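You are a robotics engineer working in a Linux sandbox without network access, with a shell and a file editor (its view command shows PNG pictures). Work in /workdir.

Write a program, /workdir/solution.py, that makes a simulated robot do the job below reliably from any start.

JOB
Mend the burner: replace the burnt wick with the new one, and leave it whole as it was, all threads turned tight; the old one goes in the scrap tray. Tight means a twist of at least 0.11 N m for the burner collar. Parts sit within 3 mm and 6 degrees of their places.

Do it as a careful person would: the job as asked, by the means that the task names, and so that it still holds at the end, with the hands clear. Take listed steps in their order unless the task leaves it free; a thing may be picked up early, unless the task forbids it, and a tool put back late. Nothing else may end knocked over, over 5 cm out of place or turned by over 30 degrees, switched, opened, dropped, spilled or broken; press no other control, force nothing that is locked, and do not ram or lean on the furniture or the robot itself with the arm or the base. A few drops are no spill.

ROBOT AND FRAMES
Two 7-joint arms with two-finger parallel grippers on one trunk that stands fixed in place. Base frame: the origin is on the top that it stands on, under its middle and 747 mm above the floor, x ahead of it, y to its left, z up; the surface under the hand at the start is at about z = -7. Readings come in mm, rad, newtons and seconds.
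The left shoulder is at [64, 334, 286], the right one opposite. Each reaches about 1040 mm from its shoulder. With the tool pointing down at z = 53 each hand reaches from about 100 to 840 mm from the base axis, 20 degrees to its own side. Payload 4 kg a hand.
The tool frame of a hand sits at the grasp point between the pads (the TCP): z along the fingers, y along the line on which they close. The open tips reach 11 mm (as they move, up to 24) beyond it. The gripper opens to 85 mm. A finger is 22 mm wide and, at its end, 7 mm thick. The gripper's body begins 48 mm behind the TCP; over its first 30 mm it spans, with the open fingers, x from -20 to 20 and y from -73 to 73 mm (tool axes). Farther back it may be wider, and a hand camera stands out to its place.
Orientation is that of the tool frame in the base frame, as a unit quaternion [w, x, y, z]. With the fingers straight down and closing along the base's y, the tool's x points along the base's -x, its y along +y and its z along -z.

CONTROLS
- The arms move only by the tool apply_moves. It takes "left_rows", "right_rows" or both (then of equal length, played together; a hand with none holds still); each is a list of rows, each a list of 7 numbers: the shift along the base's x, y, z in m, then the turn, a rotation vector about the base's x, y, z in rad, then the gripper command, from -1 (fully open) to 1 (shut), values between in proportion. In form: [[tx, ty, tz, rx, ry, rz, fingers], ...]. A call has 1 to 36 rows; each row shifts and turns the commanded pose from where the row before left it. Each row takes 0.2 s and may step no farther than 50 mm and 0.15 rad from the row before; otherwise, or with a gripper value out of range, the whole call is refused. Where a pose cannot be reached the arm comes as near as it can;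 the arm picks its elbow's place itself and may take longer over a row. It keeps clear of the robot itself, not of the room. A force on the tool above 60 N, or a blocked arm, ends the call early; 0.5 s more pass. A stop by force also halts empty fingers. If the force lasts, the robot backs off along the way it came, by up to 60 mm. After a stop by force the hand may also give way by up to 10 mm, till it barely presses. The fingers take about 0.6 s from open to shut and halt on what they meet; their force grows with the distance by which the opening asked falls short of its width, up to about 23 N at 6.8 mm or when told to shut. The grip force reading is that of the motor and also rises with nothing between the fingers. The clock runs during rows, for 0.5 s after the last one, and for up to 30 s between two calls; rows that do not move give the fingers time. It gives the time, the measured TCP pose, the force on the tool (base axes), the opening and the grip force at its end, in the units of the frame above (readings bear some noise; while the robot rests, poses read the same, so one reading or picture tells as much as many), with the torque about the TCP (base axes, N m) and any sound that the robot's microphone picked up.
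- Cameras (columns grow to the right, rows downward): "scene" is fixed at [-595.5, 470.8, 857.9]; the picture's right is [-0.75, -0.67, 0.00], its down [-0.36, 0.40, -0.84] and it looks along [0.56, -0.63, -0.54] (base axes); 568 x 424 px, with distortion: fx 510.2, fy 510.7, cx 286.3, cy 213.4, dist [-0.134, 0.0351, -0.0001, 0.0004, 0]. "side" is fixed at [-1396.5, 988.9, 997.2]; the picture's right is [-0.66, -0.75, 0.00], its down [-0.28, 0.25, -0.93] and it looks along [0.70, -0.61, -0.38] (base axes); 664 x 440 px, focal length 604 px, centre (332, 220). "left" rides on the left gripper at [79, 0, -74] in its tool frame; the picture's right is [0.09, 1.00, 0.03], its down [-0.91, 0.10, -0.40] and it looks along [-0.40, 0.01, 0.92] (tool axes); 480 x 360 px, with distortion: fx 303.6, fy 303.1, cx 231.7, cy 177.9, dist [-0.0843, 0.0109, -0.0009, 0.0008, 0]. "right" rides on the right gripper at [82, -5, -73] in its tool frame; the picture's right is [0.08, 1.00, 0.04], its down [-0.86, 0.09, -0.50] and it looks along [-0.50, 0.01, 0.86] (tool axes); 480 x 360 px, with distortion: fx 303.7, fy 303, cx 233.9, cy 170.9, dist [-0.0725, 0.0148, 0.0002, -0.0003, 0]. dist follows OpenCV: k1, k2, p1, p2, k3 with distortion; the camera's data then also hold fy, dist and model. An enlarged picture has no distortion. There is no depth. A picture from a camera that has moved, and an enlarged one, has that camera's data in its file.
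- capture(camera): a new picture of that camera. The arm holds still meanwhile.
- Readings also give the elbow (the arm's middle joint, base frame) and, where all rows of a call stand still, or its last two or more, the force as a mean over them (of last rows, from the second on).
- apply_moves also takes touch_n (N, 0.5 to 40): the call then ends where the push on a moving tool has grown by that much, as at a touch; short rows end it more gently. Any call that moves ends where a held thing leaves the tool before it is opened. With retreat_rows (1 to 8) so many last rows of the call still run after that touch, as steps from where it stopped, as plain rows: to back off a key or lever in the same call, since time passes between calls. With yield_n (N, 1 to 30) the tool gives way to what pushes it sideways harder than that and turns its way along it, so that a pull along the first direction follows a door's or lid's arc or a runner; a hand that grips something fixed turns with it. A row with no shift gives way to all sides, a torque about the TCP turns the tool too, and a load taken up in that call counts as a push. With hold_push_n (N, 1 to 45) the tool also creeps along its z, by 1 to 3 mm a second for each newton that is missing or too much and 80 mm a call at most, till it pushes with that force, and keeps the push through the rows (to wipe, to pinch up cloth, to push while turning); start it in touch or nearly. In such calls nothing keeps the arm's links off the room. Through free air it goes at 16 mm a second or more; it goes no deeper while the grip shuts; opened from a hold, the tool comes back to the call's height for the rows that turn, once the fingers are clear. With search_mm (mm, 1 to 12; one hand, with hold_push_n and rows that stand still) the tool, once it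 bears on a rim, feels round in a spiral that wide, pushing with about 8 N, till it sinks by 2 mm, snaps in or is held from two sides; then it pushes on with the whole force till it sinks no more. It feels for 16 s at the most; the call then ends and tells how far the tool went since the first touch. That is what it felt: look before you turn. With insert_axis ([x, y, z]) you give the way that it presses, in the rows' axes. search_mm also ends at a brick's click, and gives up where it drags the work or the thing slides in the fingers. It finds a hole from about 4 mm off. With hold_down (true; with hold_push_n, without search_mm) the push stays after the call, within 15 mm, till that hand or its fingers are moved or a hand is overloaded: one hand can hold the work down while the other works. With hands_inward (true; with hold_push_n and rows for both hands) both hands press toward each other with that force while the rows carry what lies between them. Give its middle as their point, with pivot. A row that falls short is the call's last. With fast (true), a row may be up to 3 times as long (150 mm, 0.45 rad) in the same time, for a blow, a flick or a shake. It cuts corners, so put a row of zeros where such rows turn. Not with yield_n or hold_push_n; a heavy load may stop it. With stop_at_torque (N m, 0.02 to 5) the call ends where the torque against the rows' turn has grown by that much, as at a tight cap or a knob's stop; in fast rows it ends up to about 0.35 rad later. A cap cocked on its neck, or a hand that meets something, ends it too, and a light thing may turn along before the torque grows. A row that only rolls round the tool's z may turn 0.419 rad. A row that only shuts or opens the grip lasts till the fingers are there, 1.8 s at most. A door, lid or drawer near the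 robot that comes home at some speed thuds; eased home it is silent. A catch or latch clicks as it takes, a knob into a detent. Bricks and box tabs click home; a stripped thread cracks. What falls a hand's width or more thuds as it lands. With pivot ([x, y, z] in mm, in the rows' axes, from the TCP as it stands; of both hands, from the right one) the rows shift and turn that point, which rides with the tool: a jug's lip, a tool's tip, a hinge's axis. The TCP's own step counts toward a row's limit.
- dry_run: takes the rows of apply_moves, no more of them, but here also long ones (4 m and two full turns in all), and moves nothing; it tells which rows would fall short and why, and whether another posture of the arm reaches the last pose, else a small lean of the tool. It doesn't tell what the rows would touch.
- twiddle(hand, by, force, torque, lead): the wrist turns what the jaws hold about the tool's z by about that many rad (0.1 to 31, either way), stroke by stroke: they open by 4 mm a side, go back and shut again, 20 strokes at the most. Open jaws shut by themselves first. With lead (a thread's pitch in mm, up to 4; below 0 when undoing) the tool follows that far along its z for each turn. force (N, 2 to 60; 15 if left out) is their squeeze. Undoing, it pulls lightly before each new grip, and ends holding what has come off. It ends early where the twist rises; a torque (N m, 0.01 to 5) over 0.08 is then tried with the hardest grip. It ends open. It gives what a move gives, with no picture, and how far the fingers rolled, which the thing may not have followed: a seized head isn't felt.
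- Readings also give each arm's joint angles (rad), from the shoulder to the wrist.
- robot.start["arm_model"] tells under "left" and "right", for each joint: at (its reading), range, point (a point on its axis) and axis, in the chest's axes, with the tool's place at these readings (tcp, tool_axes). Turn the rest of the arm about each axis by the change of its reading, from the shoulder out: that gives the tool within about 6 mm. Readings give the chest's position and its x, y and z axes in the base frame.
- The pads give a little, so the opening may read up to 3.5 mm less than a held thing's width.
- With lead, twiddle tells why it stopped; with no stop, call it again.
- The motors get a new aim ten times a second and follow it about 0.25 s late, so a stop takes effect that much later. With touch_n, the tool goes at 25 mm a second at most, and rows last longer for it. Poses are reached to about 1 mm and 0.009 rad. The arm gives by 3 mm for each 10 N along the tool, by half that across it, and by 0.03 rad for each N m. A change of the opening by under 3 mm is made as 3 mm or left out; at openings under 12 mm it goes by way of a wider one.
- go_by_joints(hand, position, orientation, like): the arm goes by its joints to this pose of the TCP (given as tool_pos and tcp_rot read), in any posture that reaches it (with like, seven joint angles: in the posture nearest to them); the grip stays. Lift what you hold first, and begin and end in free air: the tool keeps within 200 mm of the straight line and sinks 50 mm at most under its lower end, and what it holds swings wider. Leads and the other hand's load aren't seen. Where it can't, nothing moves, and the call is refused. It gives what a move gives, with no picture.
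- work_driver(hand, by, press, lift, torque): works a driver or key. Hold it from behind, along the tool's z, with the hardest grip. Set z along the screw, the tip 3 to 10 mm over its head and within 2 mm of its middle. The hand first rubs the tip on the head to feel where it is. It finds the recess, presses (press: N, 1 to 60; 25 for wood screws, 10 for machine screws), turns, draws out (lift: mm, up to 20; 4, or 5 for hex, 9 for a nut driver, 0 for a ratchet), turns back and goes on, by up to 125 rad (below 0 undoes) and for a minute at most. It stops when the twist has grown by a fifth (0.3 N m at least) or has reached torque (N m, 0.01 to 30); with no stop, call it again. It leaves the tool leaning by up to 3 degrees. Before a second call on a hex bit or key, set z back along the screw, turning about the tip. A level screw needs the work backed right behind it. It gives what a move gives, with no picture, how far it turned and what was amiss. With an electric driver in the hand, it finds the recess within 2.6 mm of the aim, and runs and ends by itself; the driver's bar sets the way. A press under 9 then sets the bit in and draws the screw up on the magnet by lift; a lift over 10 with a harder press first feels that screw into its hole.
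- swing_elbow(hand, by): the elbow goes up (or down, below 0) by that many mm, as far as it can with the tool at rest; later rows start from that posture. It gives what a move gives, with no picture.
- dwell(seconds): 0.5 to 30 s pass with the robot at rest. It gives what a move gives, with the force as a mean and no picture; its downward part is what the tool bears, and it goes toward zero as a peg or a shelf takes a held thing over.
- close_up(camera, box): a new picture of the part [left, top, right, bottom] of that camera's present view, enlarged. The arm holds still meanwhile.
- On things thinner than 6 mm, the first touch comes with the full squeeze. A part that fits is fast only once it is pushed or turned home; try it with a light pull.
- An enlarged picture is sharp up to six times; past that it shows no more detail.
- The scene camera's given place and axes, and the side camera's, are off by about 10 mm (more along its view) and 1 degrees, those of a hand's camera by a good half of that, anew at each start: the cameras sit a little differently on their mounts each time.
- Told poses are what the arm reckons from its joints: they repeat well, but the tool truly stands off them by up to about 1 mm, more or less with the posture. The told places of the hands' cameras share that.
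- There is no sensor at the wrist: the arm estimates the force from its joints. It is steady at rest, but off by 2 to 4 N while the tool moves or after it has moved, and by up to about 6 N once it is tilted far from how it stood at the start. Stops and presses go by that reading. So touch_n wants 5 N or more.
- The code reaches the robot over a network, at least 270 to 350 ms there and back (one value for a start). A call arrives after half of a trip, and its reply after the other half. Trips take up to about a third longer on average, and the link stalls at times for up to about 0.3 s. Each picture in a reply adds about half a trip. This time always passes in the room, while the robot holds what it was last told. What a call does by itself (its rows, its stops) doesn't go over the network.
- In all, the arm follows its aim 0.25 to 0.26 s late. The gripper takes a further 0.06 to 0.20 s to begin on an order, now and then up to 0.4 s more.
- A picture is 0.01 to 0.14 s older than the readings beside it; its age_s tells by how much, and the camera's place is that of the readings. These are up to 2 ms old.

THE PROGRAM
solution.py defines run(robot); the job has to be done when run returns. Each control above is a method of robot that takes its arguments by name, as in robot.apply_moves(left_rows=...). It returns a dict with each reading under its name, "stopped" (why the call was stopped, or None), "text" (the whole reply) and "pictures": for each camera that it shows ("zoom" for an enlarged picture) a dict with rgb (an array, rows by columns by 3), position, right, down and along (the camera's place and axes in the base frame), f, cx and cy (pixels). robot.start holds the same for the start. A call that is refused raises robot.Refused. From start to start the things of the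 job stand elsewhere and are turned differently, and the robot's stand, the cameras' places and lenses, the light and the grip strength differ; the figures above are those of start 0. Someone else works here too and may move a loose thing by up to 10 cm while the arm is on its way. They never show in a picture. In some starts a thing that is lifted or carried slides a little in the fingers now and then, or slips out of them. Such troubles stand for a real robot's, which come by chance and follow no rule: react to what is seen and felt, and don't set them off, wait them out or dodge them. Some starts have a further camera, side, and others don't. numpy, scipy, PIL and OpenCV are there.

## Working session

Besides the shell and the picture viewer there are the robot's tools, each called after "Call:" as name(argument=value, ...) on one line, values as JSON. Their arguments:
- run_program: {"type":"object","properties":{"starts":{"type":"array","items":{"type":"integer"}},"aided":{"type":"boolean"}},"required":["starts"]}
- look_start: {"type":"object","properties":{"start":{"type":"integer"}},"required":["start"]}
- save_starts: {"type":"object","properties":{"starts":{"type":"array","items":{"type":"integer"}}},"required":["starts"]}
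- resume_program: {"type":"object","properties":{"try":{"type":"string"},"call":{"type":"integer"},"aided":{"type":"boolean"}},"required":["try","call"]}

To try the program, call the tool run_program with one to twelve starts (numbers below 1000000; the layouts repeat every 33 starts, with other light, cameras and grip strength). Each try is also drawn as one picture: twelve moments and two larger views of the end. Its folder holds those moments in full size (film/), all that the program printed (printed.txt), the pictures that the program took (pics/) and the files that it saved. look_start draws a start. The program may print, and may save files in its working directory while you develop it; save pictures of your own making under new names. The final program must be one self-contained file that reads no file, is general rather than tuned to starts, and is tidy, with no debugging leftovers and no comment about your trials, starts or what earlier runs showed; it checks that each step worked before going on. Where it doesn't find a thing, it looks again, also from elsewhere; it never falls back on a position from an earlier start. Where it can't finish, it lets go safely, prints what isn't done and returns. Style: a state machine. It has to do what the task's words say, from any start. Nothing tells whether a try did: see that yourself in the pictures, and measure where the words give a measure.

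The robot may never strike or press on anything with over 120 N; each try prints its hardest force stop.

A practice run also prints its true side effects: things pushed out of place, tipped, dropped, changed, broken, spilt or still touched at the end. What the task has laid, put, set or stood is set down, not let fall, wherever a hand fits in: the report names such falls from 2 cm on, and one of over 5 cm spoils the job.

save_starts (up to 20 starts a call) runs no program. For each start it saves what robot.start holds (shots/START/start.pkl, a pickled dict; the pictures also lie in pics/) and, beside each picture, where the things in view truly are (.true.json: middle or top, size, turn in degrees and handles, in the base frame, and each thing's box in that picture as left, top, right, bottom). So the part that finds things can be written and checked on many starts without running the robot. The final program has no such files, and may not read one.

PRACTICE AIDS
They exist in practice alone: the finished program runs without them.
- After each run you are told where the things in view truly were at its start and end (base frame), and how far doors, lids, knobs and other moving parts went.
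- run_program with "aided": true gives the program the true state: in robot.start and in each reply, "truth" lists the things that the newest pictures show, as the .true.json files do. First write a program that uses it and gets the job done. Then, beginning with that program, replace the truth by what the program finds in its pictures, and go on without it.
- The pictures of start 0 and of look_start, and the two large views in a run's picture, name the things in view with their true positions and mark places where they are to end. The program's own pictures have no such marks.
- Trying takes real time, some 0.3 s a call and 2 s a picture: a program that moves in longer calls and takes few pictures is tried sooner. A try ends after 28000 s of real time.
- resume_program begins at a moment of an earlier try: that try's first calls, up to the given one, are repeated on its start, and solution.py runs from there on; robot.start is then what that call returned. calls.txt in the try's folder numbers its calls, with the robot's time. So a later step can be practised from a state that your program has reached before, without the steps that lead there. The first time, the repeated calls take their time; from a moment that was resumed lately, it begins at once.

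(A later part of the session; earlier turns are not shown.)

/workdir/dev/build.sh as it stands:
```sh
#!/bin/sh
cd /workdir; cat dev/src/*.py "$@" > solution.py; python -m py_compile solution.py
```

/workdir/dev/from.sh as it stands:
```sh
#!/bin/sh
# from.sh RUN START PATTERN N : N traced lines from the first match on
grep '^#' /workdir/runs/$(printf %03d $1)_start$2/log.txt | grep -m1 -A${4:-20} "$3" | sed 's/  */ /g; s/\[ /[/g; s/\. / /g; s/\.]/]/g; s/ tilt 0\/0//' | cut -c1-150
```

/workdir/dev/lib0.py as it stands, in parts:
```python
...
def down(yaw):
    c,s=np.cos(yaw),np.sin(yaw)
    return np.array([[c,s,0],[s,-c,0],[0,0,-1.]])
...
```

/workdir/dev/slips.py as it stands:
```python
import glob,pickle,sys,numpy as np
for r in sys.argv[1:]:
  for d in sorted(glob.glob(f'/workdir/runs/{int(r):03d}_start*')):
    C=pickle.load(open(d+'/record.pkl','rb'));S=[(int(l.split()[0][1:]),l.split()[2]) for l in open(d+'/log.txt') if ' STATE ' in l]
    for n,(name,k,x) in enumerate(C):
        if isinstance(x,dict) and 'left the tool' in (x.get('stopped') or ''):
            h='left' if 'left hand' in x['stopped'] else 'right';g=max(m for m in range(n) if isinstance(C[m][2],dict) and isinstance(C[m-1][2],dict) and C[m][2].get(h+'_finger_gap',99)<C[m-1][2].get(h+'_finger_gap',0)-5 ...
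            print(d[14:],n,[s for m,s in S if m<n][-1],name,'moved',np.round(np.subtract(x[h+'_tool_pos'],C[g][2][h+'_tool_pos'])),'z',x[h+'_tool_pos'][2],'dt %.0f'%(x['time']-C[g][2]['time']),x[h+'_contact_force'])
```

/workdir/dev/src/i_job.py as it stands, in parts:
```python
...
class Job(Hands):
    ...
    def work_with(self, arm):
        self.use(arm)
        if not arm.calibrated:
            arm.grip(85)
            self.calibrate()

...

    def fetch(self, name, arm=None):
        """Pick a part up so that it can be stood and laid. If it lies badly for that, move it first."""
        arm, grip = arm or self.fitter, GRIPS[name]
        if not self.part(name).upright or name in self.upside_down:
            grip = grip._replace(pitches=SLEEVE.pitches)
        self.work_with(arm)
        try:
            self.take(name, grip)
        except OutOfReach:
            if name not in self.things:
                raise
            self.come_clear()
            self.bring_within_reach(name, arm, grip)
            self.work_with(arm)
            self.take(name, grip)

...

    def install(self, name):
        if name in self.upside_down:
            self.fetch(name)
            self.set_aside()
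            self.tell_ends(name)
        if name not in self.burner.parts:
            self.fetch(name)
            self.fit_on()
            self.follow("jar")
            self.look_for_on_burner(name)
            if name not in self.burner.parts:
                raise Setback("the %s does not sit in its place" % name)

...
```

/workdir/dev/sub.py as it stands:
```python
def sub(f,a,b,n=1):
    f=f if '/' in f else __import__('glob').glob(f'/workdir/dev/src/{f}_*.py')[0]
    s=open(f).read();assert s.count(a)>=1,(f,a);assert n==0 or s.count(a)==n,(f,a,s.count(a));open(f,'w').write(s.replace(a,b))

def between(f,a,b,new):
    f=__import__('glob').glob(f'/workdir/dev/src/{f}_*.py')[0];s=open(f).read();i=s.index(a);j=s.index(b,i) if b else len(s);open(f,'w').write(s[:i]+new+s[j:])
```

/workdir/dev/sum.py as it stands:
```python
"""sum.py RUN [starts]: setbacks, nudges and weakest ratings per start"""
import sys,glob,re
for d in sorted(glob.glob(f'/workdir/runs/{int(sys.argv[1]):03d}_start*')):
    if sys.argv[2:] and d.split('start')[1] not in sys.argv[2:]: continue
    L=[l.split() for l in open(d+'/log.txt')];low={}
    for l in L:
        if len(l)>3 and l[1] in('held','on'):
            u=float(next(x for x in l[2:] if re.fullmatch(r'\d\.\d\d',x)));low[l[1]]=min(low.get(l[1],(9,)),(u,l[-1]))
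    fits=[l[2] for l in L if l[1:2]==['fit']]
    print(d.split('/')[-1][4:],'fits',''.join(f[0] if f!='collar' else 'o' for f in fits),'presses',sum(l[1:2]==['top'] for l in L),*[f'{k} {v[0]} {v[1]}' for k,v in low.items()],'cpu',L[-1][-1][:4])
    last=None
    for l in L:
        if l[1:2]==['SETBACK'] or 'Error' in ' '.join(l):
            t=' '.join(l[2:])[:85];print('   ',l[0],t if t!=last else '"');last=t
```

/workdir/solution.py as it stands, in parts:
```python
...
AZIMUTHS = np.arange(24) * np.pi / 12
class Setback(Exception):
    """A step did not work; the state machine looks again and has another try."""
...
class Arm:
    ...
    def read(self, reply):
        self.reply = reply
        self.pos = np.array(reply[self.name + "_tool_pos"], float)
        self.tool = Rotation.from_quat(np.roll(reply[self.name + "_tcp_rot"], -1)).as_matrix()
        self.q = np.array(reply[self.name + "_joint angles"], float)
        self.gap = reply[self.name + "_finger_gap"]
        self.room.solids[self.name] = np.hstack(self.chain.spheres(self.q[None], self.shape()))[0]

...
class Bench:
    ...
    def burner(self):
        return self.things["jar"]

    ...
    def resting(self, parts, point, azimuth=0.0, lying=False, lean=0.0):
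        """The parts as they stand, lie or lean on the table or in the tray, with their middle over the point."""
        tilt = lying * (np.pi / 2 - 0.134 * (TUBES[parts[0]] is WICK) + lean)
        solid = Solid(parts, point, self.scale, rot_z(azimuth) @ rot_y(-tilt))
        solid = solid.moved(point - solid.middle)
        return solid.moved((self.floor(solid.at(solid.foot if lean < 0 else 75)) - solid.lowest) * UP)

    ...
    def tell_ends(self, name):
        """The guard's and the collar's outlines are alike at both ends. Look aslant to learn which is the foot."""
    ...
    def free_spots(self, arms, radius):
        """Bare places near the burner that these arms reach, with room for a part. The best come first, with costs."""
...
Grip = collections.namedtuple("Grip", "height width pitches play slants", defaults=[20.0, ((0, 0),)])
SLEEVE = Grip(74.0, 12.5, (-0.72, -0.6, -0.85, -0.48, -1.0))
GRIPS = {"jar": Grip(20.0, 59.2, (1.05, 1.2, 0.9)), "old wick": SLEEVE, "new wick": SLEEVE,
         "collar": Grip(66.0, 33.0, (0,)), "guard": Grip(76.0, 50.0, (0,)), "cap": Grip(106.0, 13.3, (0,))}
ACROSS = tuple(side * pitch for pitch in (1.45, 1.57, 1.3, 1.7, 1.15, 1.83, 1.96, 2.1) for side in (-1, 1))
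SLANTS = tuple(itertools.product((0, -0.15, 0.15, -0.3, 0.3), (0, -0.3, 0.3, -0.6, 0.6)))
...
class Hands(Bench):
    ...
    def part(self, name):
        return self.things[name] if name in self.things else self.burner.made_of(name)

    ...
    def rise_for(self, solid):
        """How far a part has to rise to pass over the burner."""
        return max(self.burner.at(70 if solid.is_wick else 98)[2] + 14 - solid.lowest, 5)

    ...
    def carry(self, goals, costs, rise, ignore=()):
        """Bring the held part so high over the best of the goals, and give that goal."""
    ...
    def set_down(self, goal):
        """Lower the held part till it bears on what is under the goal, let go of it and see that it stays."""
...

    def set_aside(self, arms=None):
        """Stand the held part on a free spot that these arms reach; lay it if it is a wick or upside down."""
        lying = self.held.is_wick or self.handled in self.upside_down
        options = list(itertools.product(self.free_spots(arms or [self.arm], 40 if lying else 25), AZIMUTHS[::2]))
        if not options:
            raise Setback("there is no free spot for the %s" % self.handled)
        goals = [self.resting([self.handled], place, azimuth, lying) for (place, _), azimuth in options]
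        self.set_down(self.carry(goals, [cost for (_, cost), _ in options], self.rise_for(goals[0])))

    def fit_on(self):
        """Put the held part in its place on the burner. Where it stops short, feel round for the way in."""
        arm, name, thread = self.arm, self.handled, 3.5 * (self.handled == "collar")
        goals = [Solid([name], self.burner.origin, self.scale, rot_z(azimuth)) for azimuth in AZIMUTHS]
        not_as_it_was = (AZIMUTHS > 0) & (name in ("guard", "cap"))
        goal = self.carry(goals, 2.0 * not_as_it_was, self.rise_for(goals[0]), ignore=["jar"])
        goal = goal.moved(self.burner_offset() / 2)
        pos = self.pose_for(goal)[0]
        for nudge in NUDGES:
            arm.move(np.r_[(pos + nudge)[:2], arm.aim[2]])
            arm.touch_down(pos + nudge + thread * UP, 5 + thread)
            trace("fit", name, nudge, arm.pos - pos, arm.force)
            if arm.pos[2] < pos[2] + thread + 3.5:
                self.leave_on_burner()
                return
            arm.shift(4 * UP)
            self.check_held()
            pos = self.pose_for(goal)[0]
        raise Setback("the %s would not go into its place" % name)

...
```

```bash
cd /workdir && dev/from.sh 44 80 "on new wick" 16; echo; dev/from.sh 44 82 "on new wick" 26; echo; dev/from.sh 44 67 "on new wick" 14; echo; dev/from.sh 44 67 "STATE put_cap" 70
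```

```text
#387 on new wick 0.76 [-0 0.2 0.5] 1.3 err [-0.7 -0.1 0.5] tilt 0/1 d60
#392 see collar 1 [303 -136 2] 0.94 err [-0.6 0.1 0 ] d61
#396 grip collar 0.3
#398 held collar 0.95 [0 0.7 -0.3] -0.0 err [-0.5 0.2 0.7] d62
#400 held collar 0.94 [-0 -0.1 -0.2] 0.4 err [-0.5 0.2 0.6] tilt 90/90 d63
#403 down ('collar',) [-0 -0.1 0.5] [-1.1 0.1 -0.3]
#407 see collar 1 [163 -95 10] 0.95 err [-1.1 0.9 0.1] tilt 90/90 d64
#415 see collar 1 [164 -96 10] 0.76 err [-0.5 -0.3 0.1] tilt 90/90 d65
#418 felt [0.1 -0.2 -2.6] [-0.4 -1.6 1.1]
#420 grip collar -0.5
#422 held collar 0.88 [0.3 0.2 -0.1] 0.3 err [0.1 -0.4 0.3] tilt 90/90 d66
#422 SETBACK HARNESS collar the left arm has no room or reach for this step
#422 DROP collar head
#431 see jar 2 [157 -211 40] 0.57 err [-0.3 -0.6 0.1] d67
#438 SETBACK put_new_wick_in the left arm has no room or reach for this step
#447 see jar 2 [157 -210 40] 0.56 err [-0.3 -0.3 0.1] d68
#454 SETBACK put_new_wick_in the left arm has no room or reach for this step

#421 on new wick 0.81 [-0.9 1.2 -0.3] 0.8 err [-0.3 0.5 -0 ] tilt 0/1 d61
#424 see collar 1 [-60 -189 -2] 0.93 err [0.9 0 -0.1] d62
#428 grip collar -0.4
#430 held collar 0.95 [0.2 0 0.2] 0.1 err [0.8 -0.3 0.5] d63
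#434 held collar 0.95 [-0.2 0 -0.1] 0.0 err [0.7 -0.1 0.2] tilt 90/90 d64
#437 down ('collar',) [0.3 0.3 -0.1] [-0.9 -1.5 0.6]
#441 see collar 1 [32 -165 6] 0.92 err [-0.2 0.3 0.1] tilt 90/90 d65
#452 see collar 1 [32 -165 6] 0.90 err [0 0.4 0.1] tilt 90/90 d66
#454 see collar 1 [32 -165 6] 0.88 err [0 0.2 0.1] tilt 90/90 d67
#454 ends collar False
#459 see collar 1 [32 -165 6] 0.89 err [-0.3 0.1 0.1] tilt 90/90 d68
#462 felt [0.3 -0.1 -6 ] [-1.1 0 1.3]
#464 grip collar -0.1
#466 held collar 0.95 [0.4 -0.5 0.2] -0.0 err [0.5 0.2 -0.3] tilt 90/90 d69
#468 held collar 0.94 [-0.1 0.3 -0.6] 0.1 err [-0.2 0.1 -0.5] tilt 90/90 d70
#471 down ('collar',) [0.2 0.1 0.3] [-1.1 -0.6 0 ]
#475 see collar 1 [164 -162 6] 0.90 err [0 -0 0.1] tilt 90/90 d71
#478 see collar 1 [164 -162 6] 0.78 err [0.2 -0.1 0.1] tilt 90/90 d72
#481 felt [-0.1 0 -2.8] [-0.2 0.3 0.5]
#483 grip collar -0.8
#485 held collar 0.82 [-0.1 -0 -0.4] 0.3 err [-0.6 0.1 0.6] tilt 90/90 d73
#485 SETBACK HARNESS collar the left arm has no room or reach for this step
#485 DROP collar head
#494 see jar 2 [111 -50 36] 0.59 err [0.4 0.8 0.2] d74
#501 SETBACK put_new_wick_in the left arm has no room or reach for this step
#510 see jar 2 [112 -50 36] 0.60 err [0.6 0.5 0.2] d75
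#517 SETBACK put_new_wick_in the left arm has no room or reach for this step

#299 on new wick 0.77 [-0.2 -0.3 0.2] 1.3 err [-0.8 1.2 -0.3] tilt 0/1 d51
#302 see collar 1 [120 -100 -1] 0.89 err [-0.2 1.1 -0 ] d52
#306 grip collar 0.5
#308 held collar 0.89 [0.1 -0.5 0.2] 0.1 err [-0.5 1.1 0.2] d53
#313 held collar 0.91 [-0.6 0.1 0 ] -0.0 err [-0.2 0.5 -0.9] tilt 90/90 d54
#316 down ('collar',) [0.1 -0.5 -0.7] [0.3 -1.9 -0.7]
#320 see collar 1 [174 -242 8] 0.13 err [-28.4 20.8 -0.9] tilt 90/90 d55
#320 SETBACK HARNESS collar the collar is not where it was
#320 DROP collar side
#332 see jar 2 [39 -144 41] 0.47 err [-0 2.3 0.2] d56
#340 see collar 1 [201 -261 8] 0.79 err [-0.6 2.3 -0.9] tilt 90/90 d57
#343 see collar 1 [201 -262 8] 0.82 err [-1.1 0.8 -0.9] tilt 90/90 d58
#343 ends collar True
#359 arms [(np.float64(1.1), 'left')]
#364 see guard 1 [-25 -224 14] 0.83 err [0.2 0.5 -0.5] d59

#674 STATE put_cap_on left t 1509.3 cpu 188
#678 see cap 1 [124 -167 15] 0.86 err [-0.3 1 -0.3] d110
#682 grip cap 0.1
#683 SETBACK put_cap_on stopped in row 29 (left hand): the held thing left the tool; the commanded pose is now the
#692 see jar 4 [32 -143 41] 0.57 err [-0.6 1.6 0.2] d111
#700 see cap 1 [189 -87 18] 0.20 err [98.3 181.4 17.2] tilt 90/0 d112
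#701 see cap 1 [272 -98 18] 0.20 err [180.8 170.3 17.2] tilt 90/0 d113
#702 see cap 1 [200 29 18] 0.19 err [109.3 296.6 17.2] tilt 90/0 d114
#703 see cap 1 [103 -242 15] 0.05 err [11.5 26 13.7] tilt 90/0 d115
#704 see cap 1 [119 -172 15] 0.07 err [28.2 95.6 13.7] tilt 90/0 d116
#712 see cap 1 [91 -264 1] 0.69 err [-0.3 4.1 0.1] tilt 90/90 d117
#720 see cap 1 [91 -266 1] 0.65 err [0.1 2.3 0.1] tilt 90/90 d118
#727 arms [(np.float64(1.1), 'left')]
#727 STATE put_cap_on left t 1591.6 cpu 212
#731 see cap 1 [91 -266 1] 0.77 err [-0 2.1 0.1] tilt 90/90 d119
#734 felt [-0.3 -0.2 -2.4] [-0.7 0.1 -0.2]
#736 grip cap 0.1
#738 held cap 0.38 [-19.3 -0.2 7.7] -20.1 err [1.5 3.3 -6.2] tilt 50/70 d120
#738 SETBACK put_cap_on the cap does not sit in the fingers as it should
#749 see jar 4 [33 -144 41] 0.56 err [-0.4 1.2 0.2] d121
#758 held cap 0.45 [-12.2 -0.2 -6.9] -18.1 err [6.6 5.9 9.5] tilt 41/18 d122
#763 down ('cap',) [0 0.1 12.6] [1.1 -1.3 0.4]
#767 see cap 1 [131 -178 15] 0.06 err [24.8 -62.8 13.7] tilt 90/0 d123
#767 SETBACK put_cap_on the cap is not where it was
#778 see jar 4 [33 -144 41] 0.57 err [-0.4 0.9 0.2] d124
#786 see cap 1 [106 -113 1] 0.65 err [-0.4 1.8 0.1] tilt 90/90 d125
#794 see cap 1 [106 -114 1] 0.66 err [-0.2 1.1 0.1] tilt 90/90 d126
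#801 arms [(np.float64(1.3), 'left')]
#801 STATE put_cap_on left t 1729.5 cpu 236
#804 see cap 1 [115 -113 1] 0.07 err [-54.2 34.1 0.1] tilt 90/90 d127
#804 SETBACK put_cap_on the cap is not where it was
#815 see jar 4 [33 -144 41] 0.57 err [0.1 0.9 0.2] d128
#824 see cap 1 [168 -145 1] 0.75 err [-1.4 1.9 0.1] tilt 90/90 d129
#833 see cap 1 [169 -146 1] 0.68 err [0.2 0.7 0.1] tilt 90/90 d130
#841 arms [(np.float64(1.2), 'left')]
#841 STATE put_cap_on left t 1807.8 cpu 255
#845 see cap 1 [169 -146 1] 0.78 err [-0.3 0.8 0.1] tilt 90/90 d131
#848 felt [-0.5 0.4 -2.2] [-0.9 -1 2.4]
#850 grip cap -0.2
#851 SETBACK put_cap_on stopped in row 29 (left hand): the held thing left the tool; the commanded pose is now the
#863 see jar 4 [33 -144 41] 0.57 err [-0.1 1 0.2] d132
#871 see cap 1 [142 -161 1] 0.69 err [1.1 1.5 0.1] tilt 90/90 d133
#878 arms [(np.float64(1.8), 'left')]
#878 STATE put_cap_on left t 1878.6 cpu 270
#888 see cap 1 [141 -161 1] 0.65 err [-0.3 1.5 0.1] tilt 90/90 d134
#891 see cap 1 [141 -161 1] 0.67 err [0.3 0.8 0.1] tilt 90/90 d135
#894 felt [0.5 -0.1 -2.2] [0.2 0 1 ]
#896 grip cap 0.1
#898 held cap 0.71 [0.1 0 -0.6] 0.3 err [-0.3 1.3 0.1] tilt 90/90 d136
#898 SETBACK put_cap_on the left arm has no room or reach for this step
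#907 see jar 4 [33 -144 41] 0.58 err [-0.2 1.4 0.2] d137
#914 SETBACK put_cap_on the left arm has no room or reach for this step
```

```bash
cd /workdir && for s in 67 72 86 90 102 64; do echo $s $(grep -h " on guard" runs/044_start$s/log.txt | tail -1 | sed 's/  */ /g') '|' $(grep -h " on collar" runs/044_start$s/log.txt | tail -1| sed 's/  */ /g'); done; dev/from.sh 44 102 "STATE put_guard" 40; python dev/slips.py 037 038 039 043 044 2>&1 | tail -30
```

```text
67 #674 on guard 0.81 [ 0.1 0.1 -0.1] 0.3 err [0.2 1.3 0.4] tilt 0/0 d109 | #489 on collar 0.78 [ 0.2 -0.3 -0.4] 0.3 err [ 0.9 0.6 -0.8] tilt 0/0 d77
72 #812 on guard 0.90 [ 0.4 0.1 -0.2] 0.2 err [ 0.2 0.2 -0.4] tilt 0/0 d145 | #610 on collar 0.86 [ 0.3 -0.1 -0.3] 0.6 err [-0.2 0.8 -0.8] tilt 0/1 d109
86 #569 on guard 0.87 [-0.1 -0.4 0.1] 0.1 err [0.5 1.3 0.4] tilt 0/0 d95 | #466 on collar 0.87 [ 0.1 -0. -0. ] 0.3 err [ 0.2 0.2 -0.5] tilt 0/0 d75
90 #730 on guard 0.85 [-0.1 -0.2 0. ] 0.2 err [ 0.5 0.5 -0.1] tilt 0/0 d118 | #617 on collar 0.85 [-0.1 -0.2 -0.1] 0.4 err [ 0.8 0.7 -0.3] tilt 0/0 d94
102 #794 on guard 0.81 [ 0.3 -0.2 -0.6] 0.2 err [-0.2 -0.7 0.4] tilt 0/0 d128 | #612 on collar 0.90 [-0. -0.2 -0.1] 0.3 err [-111.2 -20.4 53.8] tilt 90/0 d94
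64 #1078 on guard 0.91 [-0.7 0.3 -0.2] 0.2 err [ 0.6 0.3 -0.2] tilt 0/0 d179 | #914 on collar 0.92 [0. 0.1 0.2] 0.4 err [ 0.9 1. -0.6] tilt 0/0 d151
#650 STATE put_guard_on left t 1415.9 cpu 195
#655 see guard 1 [109 -213 17] 0.82 err [-0.5 0.9 0.7] tilt 179/0 d102
#659 grip guard 1.5
#661 held guard 0.87 [0.2 -0.2 0.3] 0.3 err [-0.4 1.6 1 ] tilt 180/0 d103
#667 held guard 0.84 [-0.3 0.1 0.2] -0.5 err [-0.5 1.5 -0.1] tilt 91/90 d104
#670 down ('guard',) [-0 0 0.1] [-1 -1.8 -0.9]
#674 see guard 1 [267 -86 20] 0.75 err [-0.4 0.7 -0.2] tilt 90/90 d105
#676 see guard 1 [267 -87 20] 0.67 err [-0.2 -0.2 -0.2] tilt 90/90 d106
#676 ends guard True
#690 see guard 1 [266 -86 20] 0.74 err [-1 1.2 -0.2] tilt 90/90 d107
#693 see guard 1 [267 -86 20] 0.59 err [-0.4 0.7 -0.2] tilt 90/90 d108
#693 ends guard False
#696 see guard 1 [266 -86 20] 0.67 err [-0.6 0.8 -0.2] tilt 90/90 d109
#700 grip guard 1.2
#702 held guard 0.90 [1 0.4 0 ] 2.9 err [-1.2 0.3 0.4] tilt 87/87 d110
#704 held guard 0.92 [-0.3 0 -0.3] -0.1 err [-1.1 0.5 0.7] tilt 90/90 d111
#707 down ('guard',) [-0.1 -0.1 1.2] [-0.5 -1.5 0.5]
#711 see guard 1 [330 82 20] 0.66 err [-0.6 0.8 -0.2] tilt 90/90 d112
#718 see guard 1 [331 80 20] 0.73 err [-0.4 -1 -0.2] tilt 90/90 d113
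#722 grip guard 1.2
#724 held guard 0.86 [0.5 -0.2 -1 ] 0.4 err [-0.9 -1 0.6] tilt 90/90 d114
#729 held guard 0.79 [-0.3 0.6 -1.4] -0.3 err [1.5 -1 0.6] d115
#731 see jar 3 [166 -106 45] 0.62 err [-0.2 -0.6 0.8] d116
#736 fit guard [0 0 0] [0.1 0.1 7.5] [-0.4 -1.6 0.1]
#738 held guard 0.79 [0.4 -0.4 0.8] -0.0 err [1.3 -0.3 0.8] d117
#740 fit guard [1.2 0 0 ] [1.2 -0.6 0.2] [0.1 -1.5 0.8]
#744 see jar 4 [166 -105 45] 0.57 err [1 -0.2 0.8] d118
#745 on guard 0.88 [-0.1 0.1 0 ] 0.2 err [1 -0.1 1 ] d119
#745 STATE put_cap_on left t 1619.9 cpu 210
#749 see cap 1 [35 -117 18] 0.93 err [-0.7 -0.2 1 ] d120
#753 grip cap -0.2
#755 held cap 0.87 [-0 -0 0] -0.2 err [-0.5 -0.4 1.7] d121
#757 held cap 0.87 [0.4 0.3 -0.6] 0.0 err [-0.2 -0.2 1.8] d122
#759 see jar 4 [164 -105 45] 0.70 err [-0.6 0.3 0.8] d123
#762 fit cap [0 0 0] [-0.1 -0.2 0.8] [0.1 -1.5 -0.3]
#766 see jar 5 [165 -104 57] 0.71 err [-0.3 0.5 0.8] d124
#767 on cap 0.91 [0.7 -0.4 1 ] 0.1 err [-0.7 -0.9 2.1] d125
#767 STATE put_burner_back left t 1663.1 cpu 213
#767 STATE check_work left t 1663.1 cpu 213
#782 see old wick 1 [177 105 7] 0.58 err [-0.4 -0.4 0.4] tilt 82/82 d126
#790 see jar 5 [164 -105 57] 0.60 err [-0.5 0.5 0.8] d127
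037_start51 173 take_guard_off apply_moves moved [90. 13. 56.] z 143.2 dt 11 [-0.8, -1.0, 0.8]
037_start52 529 put_collar_on apply_moves moved [ 0. -1. 30.] z 46.9 dt 2 [-2.6, 1.2, -0.7]
037_start65 155 lay_new_wick_ready go_by_joints moved [-15.  62.  81.] z 102.6 dt 11 [0.5, -0.2, 0.0]
037_start65 216 lay_new_wick_ready go_by_joints moved [103. -57.  83.] z 105.1 dt 8 [1.0, 1.6, 0.5]
037_start65 272 lay_new_wick_ready go_by_joints moved [ 42. -97.  81.] z 102.8 dt 8 [-0.6, 0.6, 0.9]
038_start52 300 put_new_wick_in go_by_joints moved [ 112. -177.  151.] z 168.6 dt 11 [-3.2, 0.4, 1.8]
038_start64 640 put_guard_on apply_moves moved [-0. -0. 52.] z 89.7 dt 3 [0.8, -1.4, -2.7]
038_start78 385 scrap_old_wick apply_moves moved [ 0. -0. 30.] z 56.5 dt 2 [0.2, -3.8, -0.9]
Traceback (most recent call last):
  File "/workdir/dev/slips.py", line 4, in <module>
    C=pickle.load(open(d+'/record.pkl','rb'));S=[(int(l.split()[0][1:]),l.split()[2]) for l in open(d+'/log.txt') if ' STATE ' in l]
                  ~~~~^^^^^^^^^^^^^^^^^^^^^^
FileNotFoundError: [Errno 2] No such file or directory: '/workdir/runs/039_start100/record.pkl'
```

```bash
cd /workdir/dev && cat > /tmp/e.py <<'E'
from sub import *
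sub('h','''ACROSS = tuple(''','''TOPPLED = {"collar": Grip(64.0, 33.0, SLEEVE.pitches[:2]), "guard": Grip(70.0, 50.0, SLEEVE.pitches[:4]),
           "cap": Grip(82.0, 18.6, SLEEVE.pitches[:2])}
ACROSS = tuple(''')
between('h','    def set_aside(self','    def fit_on(self','''    def set_aside(self, arms=None):
        """Stand the held part on a free spot that these arms reach. Lay it if it can't stand or is upside down."""
        name = self.handled
        ways = (True,) if self.held.is_wick else (True, False) if name in self.upside_down else (False, True)
        options = list(itertools.product(self.free_spots(arms or [self.arm], 25 + 15 * ways[0]), AZIMUTHS[::2], ways))
        if not options:
            raise Setback("there is no free spot for the %s" % name)
        goals = [self.resting([name], place, azimuth, lying) for (place, _), azimuth, lying in options]
        costs = [cost + 50 * ways.index(lying) for (_, cost), _, lying in options]
        self.set_down(self.carry(goals, costs, self.rise_for(goals[0])))

''')
between('i','    def fetch(self','        self.work_with(arm)\n        try:','''    def is_toppled(self, name):
        return name in self.upside_down or name in TOPPLED and not self.part(name).upright

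    def fetch(self, name, arm=None):
        """Pick a part up so that it can be stood and laid. If it lies badly for that, move it first."""
        arm, grip = arm or self.fitter, (TOPPLED if self.is_toppled(name) else GRIPS)[name]
''')
sub('i','''        if name in self.upside_down:
            self.fetch(name)
            self.set_aside()
            self.tell_ends(name)
        if name not in self.burner.parts:
''','''        if name not in self.burner.parts:
            self.stand_up(name)
''')
sub('i','''    def install(self, name):''','''    def stand_up(self, name):
        """Right a part that has toppled, by a quarter turn at a time."""
        for _ in range(3):
            if not self.is_toppled(name):
                return
            self.fetch(name)
            self.set_aside()
            self.tell_ends(name)
        raise Setback("the %s could not be stood up" % name)

    def install(self, name):''')
E
PYTHONPATH=. python /tmp/e.py; cd ..; grep -n -A14 "def is_toppled" dev/src/i_job.py; dev/build.sh dev/rec.py dev/trace.py dev/drop2.py && python -c "import ast;ast.parse(open('solution.py').read())"
```

```text
243:    def is_toppled(self, name):
244-        return name in self.upside_down or name in TOPPLED and not self.part(name).upright
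245-
246-    def fetch(self, name, arm=None):
247-        """Pick a part up so that it can be stood and laid. If it lies badly for that, move it first."""
248-        arm, grip = arm or self.fitter, (TOPPLED if self.is_toppled(name) else GRIPS)[name]
249-        self.work_with(arm)
250-        try:
251-            self.take(name, grip)
252-        except OutOfReach:
253-            if name not in self.things:
254-                raise
255-            self.come_clear()
256-            self.bring_within_reach(name, arm, grip)
257-            self.work_with(arm)
```

Call:
run_program(starts=[0,2,3,8,10,14,15,20,22,25,30,32], aided=true)

```text
start 0: the program ran to its end; ended at 2498 s after 1168 calls; force stops 0; side effects: none; picture: runs/045_start0/film.png
truly, at the start (base frame, mm): burner jar middle [45.0, -189.0, 28.0], turned -104.0 degrees; new wick middle [-9.0, -544.0, 2.0], turned 118.0 degrees; wind guard middle [45.0, -189.0, 69.0], turned -104.0 degrees; snuffer cap middle [45.0, -189.0, 91.0], turned -104.0 degrees; scrap tray top [193.0, -90.0, -3.0], turned -104.0 degrees; leaflet middle [435.0, -317.0, 131.0], turned -77.0 degrees; mould carton middle [626.0, 137.0, 31.0], turned -100.0 degrees; thumb nut middle [449.0, 185.0, 17.0], turned -41.0 degrees; rubber pad middle [329.0, 167.0, 9.0], turned -44.0 degrees; thumb nut middle [413.0, 216.0, 17.0], turned -41.0 degrees; wooden block middle [329.0, 167.0, -1.0], turned -44.0 degrees
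truly, at the end (base frame, mm): burner jar middle [46.0, -165.0, 28.0], turned -105.0 degrees; new wick middle [45.0, -165.0, 48.0], turned -6.0 degrees; wind guard middle [145.0, -112.0, 23.0], turned -105.0 degrees; snuffer cap middle [-23.0, -163.0, 3.0], turned -23.0 degrees; burner collar middle [46.0, -165.0, 61.0], turned -146.0 degrees; burnt wick middle [184.0, -105.0, 6.0], turned 146.0 degrees; scrap tray top [187.0, -87.0, -3.0], turned -105.0 degrees
Not done: put guard on, and all that follows (the guard is not where it was).

start 2: the program ran to its end; ended at 1248 s after 627 calls; force stops 0; side effects: none; picture: runs/045_start2/film.png
truly, at the start (base frame, mm): burner jar middle [563.0, -587.0, 27.0], turned -58.0 degrees; new wick middle [455.0, -500.0, 2.0], turned -172.0 degrees; wind guard middle [563.0, -587.0, 66.0], turned -58.0 degrees; snuffer cap middle [563.0, -587.0, 87.0], turned -58.0 degrees; burner collar middle [563.0, -587.0, 59.0], turned -58.0 degrees; burnt wick middle [563.0, -587.0, 47.0], turned -58.0 degrees; scrap tray top [411.0, -346.0, -2.0], turned -46.0 degrees; thumb nut middle [357.0, -23.0, 19.0], turned -34.0 degrees; rubber pad middle [416.0, -105.0, 10.0], turned -28.0 degrees; wick stand middle [617.0, -710.0, 14.0], turned -106.0 degrees; wooden block middle [416.0, -105.0, 0.0], turned -28.0 degrees; mould carton middle [518.0, 96.0, 28.0], turned -56.0 degrees; thumb nut middle [315.0, 5.0, 19.0], turned -34.0 degrees; guide pin middle [280.0, 29.0, 19.0], turned -34.0 degrees; pin block middle [302.0, 14.0, 2.0], turned -34.0 degrees; scrap tray middle [411.0, -346.0, 7.0], turned -46.0 degrees
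truly, at the end (base frame, mm): burner jar middle [563.0, -587.0, 27.0], turned -58.0 degrees; new wick middle [563.0, -588.0, 47.0], turned 53.0 degrees; wind guard middle [563.0, -588.0, 66.0], turned -51.0 degrees; snuffer cap middle [563.0, -588.0, 87.0], turned -58.0 degrees; burner collar middle [563.0, -587.0, 59.0], turned 5.0 degrees; burnt wick middle [402.0, -336.0, 7.0], turned -135.0 degrees; scrap tray top [411.0, -346.0, -2.0], turned -46.0 degrees
The burner is mended and the burnt wick lies in the scrap tray.

start 3: the program ran to its end; ended at 1592 s after 725 calls; force stops 0; side effects: none; picture: runs/045_start3/film.png
truly, at the start (base frame, mm): burner jar middle [166.0, -105.0, 30.0], turned -179.0 degrees; new wick middle [73.0, -181.0, 2.0], turned 2.0 degrees; wind guard middle [166.0, -105.0, 72.0], turned -179.0 degrees; snuffer cap middle [166.0, -105.0, 96.0], turned -179.0 degrees; scrap tray top [182.0, 90.0, -3.0], turned -77.0 degrees; leaflet middle [501.0, -12.0, 117.0], turned -100.0 degrees; wick stand middle [226.0, -208.0, 15.0], turned -69.0 degrees
truly, at the end (base frame, mm): burner jar middle [166.0, -105.0, 30.0], turned -178.0 degrees; new wick middle [166.0, -104.0, 51.0], turned 113.0 degrees; wind guard middle [167.0, -105.0, 72.0], turned 179.0 degrees; snuffer cap middle [167.0, -105.0, 95.0], turned -179.0 degrees; burner collar middle [166.0, -105.0, 64.0], turned -174.0 degrees; burnt wick middle [180.0, 105.0, 7.0], turned -151.0 degrees; scrap tray top [182.0, 90.0, -3.0], turned -77.0 degrees
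The burner is mended and the burnt wick lies in the scrap tray.

start 8: the program ran to its end; ended at 1951 s after 1135 calls; force stops 0; side effects: lamp collar on the floor; picture: runs/045_start8/film.png
truly, at the start (base frame, mm): burner jar middle [67.0, -106.0, 29.0], turned -132.0 degrees; new wick middle [273.0, -85.0, 4.0], turned 40.0 degrees; wind guard middle [67.0, -106.0, 69.0], turned -132.0 degrees; snuffer cap middle [67.0, -106.0, 90.0], turned -132.0 degrees; burner collar middle [67.0, -106.0, 61.0], turned -132.0 degrees; scrap tray top [230.0, 162.0, -1.0], turned -87.0 degrees; leaflet middle [427.0, -69.0, 128.0], turned -83.0 degrees
truly, at the end (base frame, mm): burner jar middle [9.0, -143.0, 29.0], turned -117.0 degrees; new wick middle [273.0, -85.0, 4.0], turned 40.0 degrees; wind guard middle [124.0, -112.0, 16.0], turned -128.0 degrees; snuffer cap middle [68.0, -138.0, 4.0], turned -169.0 degrees; burnt wick middle [8.0, -143.0, 49.0], turned -117.0 degrees; scrap tray top [230.0, 162.0, -1.0], turned -87.0 degrees; wick stand middle [224.0, -282.0, 15.0], turned -64.0 degrees; scrap tray middle [230.0, 162.0, 7.0], turned -87.0 degrees; leaflet middle [427.0, -69.0, 128.0], turned -83.0 degrees
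Not done: take collar off, and all that follows (there is no free way for the left arm).

start 10: the program ran to its end; ended at 1562 s after 767 calls; force stops 0; side effects: none; picture: runs/045_start10/film.png
truly, at the start (base frame, mm): burner jar middle [267.0, -93.0, 35.0], turned -69.0 degrees; new wick middle [161.0, -57.0, 8.0], turned 82.0 degrees; wind guard middle [267.0, -93.0, 78.0], turned -69.0 degrees; snuffer cap middle [267.0, -93.0, 101.0], turned -69.0 degrees; burner collar middle [267.0, -93.0, 70.0], turned -69.0 degrees; burnt wick middle [267.0, -93.0, 57.0], turned -69.0 degrees; scrap tray top [189.0, 168.0, 3.0], turned -73.0 degrees; leaflet middle [397.0, 143.0, 136.0], turned -74.0 degrees; wick stand middle [207.0, -268.0, 20.0], turned -28.0 degrees
truly, at the end (base frame, mm): burner jar middle [267.0, -95.0, 35.0], turned -68.0 degrees; new wick middle [266.0, -96.0, 57.0], turned 108.0 degrees; wind guard middle [267.0, -96.0, 78.0], turned -154.0 degrees; snuffer cap middle [267.0, -96.0, 101.0], turned -68.0 degrees; burner collar middle [267.0, -95.0, 70.0], turned -133.0 degrees; burnt wick middle [182.0, 181.0, 12.0], turned -154.0 degrees; scrap tray top [189.0, 168.0, 3.0], turned -73.0 degrees
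The burner is mended and the burnt wick lies in the scrap tray.

start 14: the program ran to its end; ended at 2680 s after 1369 calls; force stops 0; side effects: lamp snuffer on the floor; picture: runs/045_start14/film.png
truly, at the start (base frame, mm): burner jar middle [153.0, -207.0, 27.0], turned -64.0 degrees; new wick middle [365.0, -298.0, 3.0], turned 4.0 degrees; wind guard middle [153.0, -207.0, 63.0], turned -64.0 degrees; snuffer cap middle [153.0, -207.0, 83.0], turned -64.0 degrees; burnt wick middle [153.0, -207.0, 45.0], turned -64.0 degrees; scrap tray top [272.0, 77.0, -1.0], turned -97.0 degrees; leaflet middle [497.0, 2.0, 130.0], turned -86.0 degrees; scrap tray middle [272.0, 77.0, 8.0], turned -97.0 degrees
truly, at the end (base frame, mm): burner jar middle [153.0, -207.0, 27.0], turned -64.0 degrees; new wick middle [154.0, -207.0, 45.0], turned -117.0 degrees; wind guard middle [153.0, -207.0, 63.0], turned 4.0 degrees; snuffer cap middle [410.0, -331.0, -736.0], turned 151.0 degrees; burnt wick middle [269.0, 91.0, 7.0], turned -166.0 degrees; scrap tray top [272.0, 77.0, -1.0], turned -97.0 degrees
Not done: put cap on, and all that follows (neither arm can get at the cap).

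start 15: the program ran to its end; ended at 990 s after 481 calls; force stops 0; side effects: none; picture: runs/045_start15/film.png
truly, at the start (base frame, mm): burner jar middle [91.0, -219.0, 25.0], turned -124.0 degrees; new wick middle [157.0, -275.0, 1.0], turned 60.0 degrees; wind guard middle [91.0, -219.0, 63.0], turned -124.0 degrees; snuffer cap middle [91.0, -219.0, 84.0], turned -124.0 degrees; burner collar middle [91.0, -219.0, 56.0], turned -124.0 degrees; scrap tray top [229.0, -83.0, -4.0], turned -112.0 degrees; leaflet middle [432.0, -215.0, 129.0], turned -88.0 degrees; rubber pad middle [409.0, 90.0, 7.0], turned -93.0 degrees; thumb nut middle [422.0, 176.0, 16.0], turned -104.0 degrees; mould carton middle [644.0, 125.0, 29.0], turned -109.0 degrees; thumb nut middle [434.0, 223.0, 16.0], turned -104.0 degrees; scrap tray middle [229.0, -83.0, 5.0], turned -112.0 degrees
truly, at the end (base frame, mm): burner jar middle [101.0, -182.0, 25.0], turned -123.0 degrees; new wick middle [196.0, -237.0, 1.0], turned 90.0 degrees; wind guard middle [101.0, -182.0, 63.0], turned -124.0 degrees; snuffer cap middle [100.0, -182.0, 84.0], turned -130.0 degrees; burner collar middle [101.0, -182.0, 56.0], turned -123.0 degrees; burnt wick middle [101.0, -182.0, 44.0], turned -123.0 degrees; scrap tray top [229.0, -83.0, -4.0], turned -112.0 degrees
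Not done: take cap off, and all that follows (the cap does not come off the jar).

start 20: the program ran to its end; ended at 1298 s after 597 calls; force stops 0; side effects: none; picture: runs/045_start20/film.png
truly, at the start (base frame, mm): burner jar middle [281.0, -193.0, 29.0], turned -67.0 degrees; new wick middle [194.0, -63.0, 2.0], turned -76.0 degrees; wind guard middle [281.0, -193.0, 69.0], turned -67.0 degrees; snuffer cap middle [281.0, -193.0, 92.0], turned -67.0 degrees; burner collar middle [281.0, -193.0, 62.0], turned -67.0 degrees; scrap tray top [276.0, 76.0, -2.0], turned -104.0 degrees; leaflet middle [488.0, -113.0, 121.0], turned -74.0 degrees; scrap tray middle [276.0, 76.0, 7.0], turned -104.0 degrees
truly, at the end (base frame, mm): burner jar middle [280.0, -194.0, 29.0], turned -70.0 degrees; new wick middle [280.0, -194.0, 49.0], turned 49.0 degrees; wind guard middle [280.0, -194.0, 69.0], turned -69.0 degrees; snuffer cap middle [281.0, -194.0, 92.0], turned -68.0 degrees; burner collar middle [280.0, -194.0, 62.0], turned -38.0 degrees; burnt wick middle [281.0, 90.0, 7.0], turned -15.0 degrees; scrap tray top [276.0, 76.0, -2.0], turned -104.0 degrees
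The burner is mended and the burnt wick lies in the scrap tray.

start 22: the program ran to its end; ended at 740 s after 356 calls; force stops 0; side effects: none; picture: runs/045_start22/film.png
truly, at the start (base frame, mm): burner jar middle [112.0, -105.0, 26.0], turned -35.0 degrees; new wick middle [209.0, -264.0, 2.0], turned 83.0 degrees; wind guard middle [112.0, -105.0, 63.0], turned -35.0 degrees; snuffer cap middle [112.0, -105.0, 83.0], turned -35.0 degrees; scrap tray top [253.0, -23.0, -2.0], turned -91.0 degrees; leaflet middle [477.0, -155.0, 123.0], turned -85.0 degrees; scrap tray middle [253.0, -23.0, 6.0], turned -91.0 degrees; mould carton middle [613.0, 127.0, 32.0], turned -139.0 degrees; rubber pad middle [394.0, 161.0, 10.0], turned -97.0 degrees; wooden block middle [394.0, 161.0, 0.0], turned -97.0 degrees; wick stand middle [109.0, -487.0, 13.0], turned -50.0 degrees
truly, at the end (base frame, mm): burner jar middle [113.0, -106.0, 26.0], turned -37.0 degrees; new wick middle [209.0, -264.0, 2.0], turned 83.0 degrees; wind guard middle [112.0, -106.0, 63.0], turned -36.0 degrees; snuffer cap middle [113.0, -106.0, 83.0], turned -44.0 degrees; burner collar middle [113.0, -106.0, 56.0], turned -37.0 degrees; scrap tray top [253.0, -23.0, -2.0], turned -91.0 degrees
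Not done: take cap off, and all that follows (the cap does not come off the jar).

start 25: the program ran to its end; ended at 1767 s after 847 calls; force stops 0; side effects: none; picture: runs/045_start25/film.png
truly, at the start (base frame, mm): burner jar middle [257.0, -24.0, 25.0], turned -48.0 degrees; new wick middle [262.0, -184.0, -1.0], turned -34.0 degrees; wind guard middle [257.0, -24.0, 64.0], turned -48.0 degrees; snuffer cap middle [257.0, -24.0, 86.0], turned -48.0 degrees; burner collar middle [257.0, -24.0, 57.0], turned -48.0 degrees; burnt wick middle [257.0, -24.0, 44.0], turned -48.0 degrees; scrap tray top [227.0, 110.0, -6.0], turned -87.0 degrees; leaflet middle [493.0, 24.0, 128.0], turned -98.0 degrees; wick stand middle [269.0, -345.0, 11.0], turned 147.0 degrees; mould carton middle [552.0, 344.0, 24.0], turned -117.0 degrees; rubber pad middle [320.0, 326.0, 5.0], turned -82.0 degrees; wooden block middle [320.0, 326.0, -4.0], turned -82.0 degrees; scrap tray middle [227.0, 110.0, 3.0], turned -87.0 degrees; thumb nut middle [357.0, 432.0, 13.0], turned -64.0 degrees; thumb nut middle [338.0, 472.0, 13.0], turned -64.0 degrees; pin block middle [332.0, 484.0, -2.0], turned -64.0 degrees
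truly, at the end (base frame, mm): burner jar middle [258.0, -24.0, 25.0], turned -48.0 degrees; new wick middle [258.0, -24.0, 44.0], turned -20.0 degrees; wind guard middle [258.0, -24.0, 64.0], turned -95.0 degrees; snuffer cap middle [258.0, -24.0, 86.0], turned 90.0 degrees; burner collar middle [258.0, -24.0, 57.0], turned -82.0 degrees; burnt wick middle [231.0, 122.0, 3.0], turned -10.0 degrees; scrap tray top [227.0, 110.0, -6.0], turned -87.0 degrees
The burner is mended and the burnt wick lies in the scrap tray.

start 30: the program ran to its end; ended at 1434 s after 691 calls; force stops 0; side effects: none; picture: runs/045_start30/film.png
truly, at the start (base frame, mm): burner jar middle [247.0, 8.0, 33.0], turned -122.0 degrees; new wick middle [152.0, -77.0, 8.0], turned 34.0 degrees; wind guard middle [247.0, 8.0, 71.0], turned -122.0 degrees; snuffer cap middle [247.0, 8.0, 92.0], turned -122.0 degrees; burner collar middle [247.0, 8.0, 64.0], turned -122.0 degrees; scrap tray top [182.0, 177.0, 3.0], turned -78.0 degrees; leaflet middle [481.0, -49.0, 130.0], turned -89.0 degrees; wick stand middle [269.0, -196.0, 19.0], turned -69.0 degrees; scrap tray middle [182.0, 177.0, 12.0], turned -78.0 degrees; rubber pad middle [253.0, 408.0, 14.0], turned -78.0 degrees; wooden block middle [253.0, 408.0, 5.0], turned -78.0 degrees; mould carton middle [468.0, 498.0, 33.0], turned -60.0 degrees; thumb nut middle [252.0, 485.0, 24.0], turned -92.0 degrees
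truly, at the end (base frame, mm): burner jar middle [247.0, 8.0, 33.0], turned -125.0 degrees; new wick middle [247.0, 8.0, 52.0], turned 32.0 degrees; wind guard middle [246.0, 9.0, 71.0], turned -146.0 degrees; snuffer cap middle [247.0, 8.0, 92.0], turned -120.0 degrees; burner collar middle [247.0, 8.0, 64.0], turned -67.0 degrees; burnt wick middle [178.0, 191.0, 12.0], turned 19.0 degrees; scrap tray top [182.0, 177.0, 3.0], turned -78.0 degrees
The burner is mended and the burnt wick lies in the scrap tray.

start 32: the program ran to its end; ended at 1841 s after 901 calls; force stops 0; side effects: none; picture: runs/045_start32/film.png
truly, at the start (base frame, mm): burner jar middle [272.0, -563.0, 27.0], turned 5.0 degrees; new wick middle [192.0, -676.0, 2.0], turned -43.0 degrees; wind guard middle [272.0, -563.0, 66.0], turned 5.0 degrees; snuffer cap middle [272.0, -563.0, 87.0], turned 5.0 degrees; burner collar middle [272.0, -563.0, 59.0], turned 5.0 degrees; scrap tray top [304.0, -413.0, -2.0], turned 169.0 degrees; mould carton middle [622.0, 8.0, 31.0], turned -132.0 degrees; wick stand middle [358.0, -634.0, 14.0], turned -127.0 degrees; rubber pad middle [459.0, -45.0, 9.0], turned -41.0 degrees; thumb nut middle [395.0, 52.0, 18.0], turned -80.0 degrees; thumb nut middle [387.0, 98.0, 18.0], turned -80.0 degrees; leaflet middle [543.0, -399.0, 127.0], turned -75.0 degrees; pin block middle [384.0, 113.0, 2.0], turned -80.0 degrees; guide pin middle [373.0, 175.0, 17.0], turned -80.0 degrees; scrap tray middle [304.0, -413.0, 6.0], turned 169.0 degrees; leaflet middle [566.0, 369.0, 127.0], turned -79.0 degrees
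truly, at the end (base frame, mm): burner jar middle [272.0, -563.0, 27.0], turned 6.0 degrees; new wick middle [272.0, -563.0, 47.0], turned -176.0 degrees; wind guard middle [273.0, -563.0, 66.0], turned -45.0 degrees; snuffer cap middle [273.0, -564.0, 87.0], turned 4.0 degrees; burner collar middle [272.0, -563.0, 59.0], turned -18.0 degrees; burnt wick middle [290.0, -412.0, 6.0], turned 164.0 degrees; scrap tray top [304.0, -413.0, -2.0], turned 169.0 degrees
The burner is mended and the burnt wick lies in the scrap tray.
```

```bash
cd /workdir; python dev/sum.py 045 | grep -v "dev drop" | cut -c1-100; dev/from.sh 45 22 "STATE take_cap" 32; echo; dev/from.sh 45 15 "STATE take_cap" 20
```

```text
start0 fits no presses 1 held 0.58 d70 on 0.75 d77 cpu 312.
    #604 put_collar_on the fingers did not get the collar
    #777 put_guard_on neither arm can get at the guard
    #847 "
    #915 "
    #1003 "
    #1065 "
    #1133 "
    #1162 put_guard_on the guard is not where it was
start10 fits nogc presses 1 held 0.6 d59 on 0.72 d81 cpu 242.
    #143 lay_new_wick_ready stopped in row 6 (left hand): the held thing left the tool; the co
    #438 put_new_wick_in stopped in row 12 (left hand): the held thing left the tool; the comm
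start14 fits nog presses 1 held 0.42 d30 on 0.81 d71 cpu 449.
    #784 put_cap_on neither arm can get at the cap
    #1089 put_cap_on the cap is nowhere to be seen
    #1144 put_cap_on neither arm can get at the cap
    #1211 "
    #1259 "
    #1314 "
    #1367 "
start15 fits  presses 0 held 0.76 d36 on 0.69 d46 cpu 181.
    #294 take_cap_off the cap does not come off the jar
    #328 "
    #366 "
    #401 "
    #439 "
    #477 "
start2 fits nogc presses 1 held 0.52 d67 on 0.74 d70 cpu 156.
    #311 take_collar_off the collar does not come off the jar
start20 fits nogc presses 1 held 0.59 d53 on 0.78 d47 cpu 197.
start22 fits  presses 0 on 0.73 d33 cpu 140.
    #161 take_cap_off the cap does not come off the jar
    #194 "
    #227 "
    #274 "
    #308 "
    #353 "
start25 fits nogc presses 1 held 0.46 d51 on 0.17 d30 cpu 259.
    #705 put_cap_on the cap is not where it was
start3 fits nogc presses 1 held 0.61 d54 on 0.71 d58 cpu 179.
start30 fits nogc presses 1 held 0.67 d56 on 0.84 d38 cpu 185.
    #358 take_collar_off the collar does not come off the jar
start32 fits nogc presses 3 held 0.52 d40 on 0.76 d79 cpu 247.
    #617 put_guard_on stopped in row 8 (right hand): the held thing left the tool; the command
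    #648 put_guard_on the guard is not where it was
start8 fits  presses 0 held 0.65 d211 on 0.24 d24 cpu 422.
    #465 take_cap_off the cap is nowhere to be seen
    #788 take_guard_off stopped in row 12 (left hand): the held thing left the tool; the comma
    #1063 take_collar_off there is no free way for the left arm
    #1071 "
    #1080 "
    #1096 "
    #1116 "
    #1135 "
#110 STATE take_cap_off left t 213.0 cpu 62
#113 see jar 5 [112 -103 50] 0.71 err [-0.5 1.8 0.9] d22
#117 grip cap -0.0
#119 lifted? 0.67 0.43
#120 DROP cap [-0.5 -0 116.8]
#123 SETBACK take_cap_off dev drop
#135 see jar 4 [111 -102 40] 0.65 err [-1 2.7 0.9] d23
#139 on cap 0.86 [0.4 -0.6 -1.1] 0.3 err [-0.5 1.2 -0.5] d24
#147 arms [(np.float64(1.2), 'left')]
#147 STATE take_cap_off left t 279.4 cpu 74
#151 see jar 5 [112 -103 50] 0.71 err [0.1 1.5 0.9] d25
#155 grip cap -0.0
#157 lifted? 0.36 0.49
#161 SETBACK take_cap_off the cap does not come off the jar
#170 see jar 5 [110 -102 50] 0.68 err [-1.6 2.6 0.9] d26
#174 on cap 0.86 [0.7 -0.6 -1 ] 0.3 err [-0.9 1.9 -0.5] d27
#181 arms [(np.float64(1.4), 'left')]
#181 STATE take_cap_off left t 353.2 cpu 88
#184 see jar 5 [111 -103 50] 0.72 err [-1.3 2.1 0.9] d28
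#188 grip cap -0.5
#190 lifted? 0.36 0.70
#194 SETBACK take_cap_off the cap does not come off the jar
#203 see jar 5 [111 -103 50] 0.63 err [-0.8 2.5 0.9] d29
#207 on cap 0.87 [0.3 -1.2 -0.6] 0.4 err [-0.4 1.3 -0 ] d30
#214 arms [(np.float64(1.6), 'left')]
#214 STATE take_cap_off left t 421.0 cpu 100
#217 see jar 5 [111 -104 50] 0.73 err [-1 1.4 0.9] d31
#221 grip cap -0.5
#223 lifted? 0.39 0.66
#227 SETBACK take_cap_off the cap does not come off the jar
#245 see jar 5 [112 -106 50] 0.64 err [0.3 -1.3 0.9] d32
#253 on cap 0.73 [-0.9 1.3 -0.6] 0.5 err [-0.6 0.1 -0.1] d33
#260 arms [(np.float64(1.5), 'left')]

#243 STATE take_cap_off left t 508.5 cpu 123
#247 see jar 5 [101 -181 48] 0.69 err [0.5 0.2 -0.2] d38
#251 grip cap -0.2
#253 lifted? 0.73 0.44
#254 DROP cap [0.1 -0.5 112.6]
#257 SETBACK take_cap_off dev drop
#269 see jar 4 [101 -180 38] 0.64 err [0.3 0.7 -0.2] d39
#273 on cap 0.86 [-0.3 -0.4 0.1] 0.1 err [0 0.3 -0.1] d40
#281 arms [(np.float64(2.0), 'left')]
#281 STATE take_cap_off left t 569.6 cpu 132
#284 see jar 5 [101 -181 48] 0.72 err [0.3 0.5 -0.2] d41
#288 grip cap -0.2
#290 lifted? 0.42 0.71
#294 SETBACK take_cap_off the cap does not come off the jar
#303 see jar 5 [102 -180 48] 0.64 err [0.6 0.6 -0.2] d42
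#307 on cap 0.71 [-0.4 -0.6 0.3] 0.8 err [0.2 0.1 -0 ] tilt 0/1 d43
#315 arms [(np.float64(1.8), 'left')]
#315 STATE take_cap_off left t 638.0 cpu 142
#318 see jar 5 [101 -180 48] 0.66 err [0.1 0.6 -0.2] d44
#322 grip cap -0.2
#324 lifted? 0.33 0.66
```

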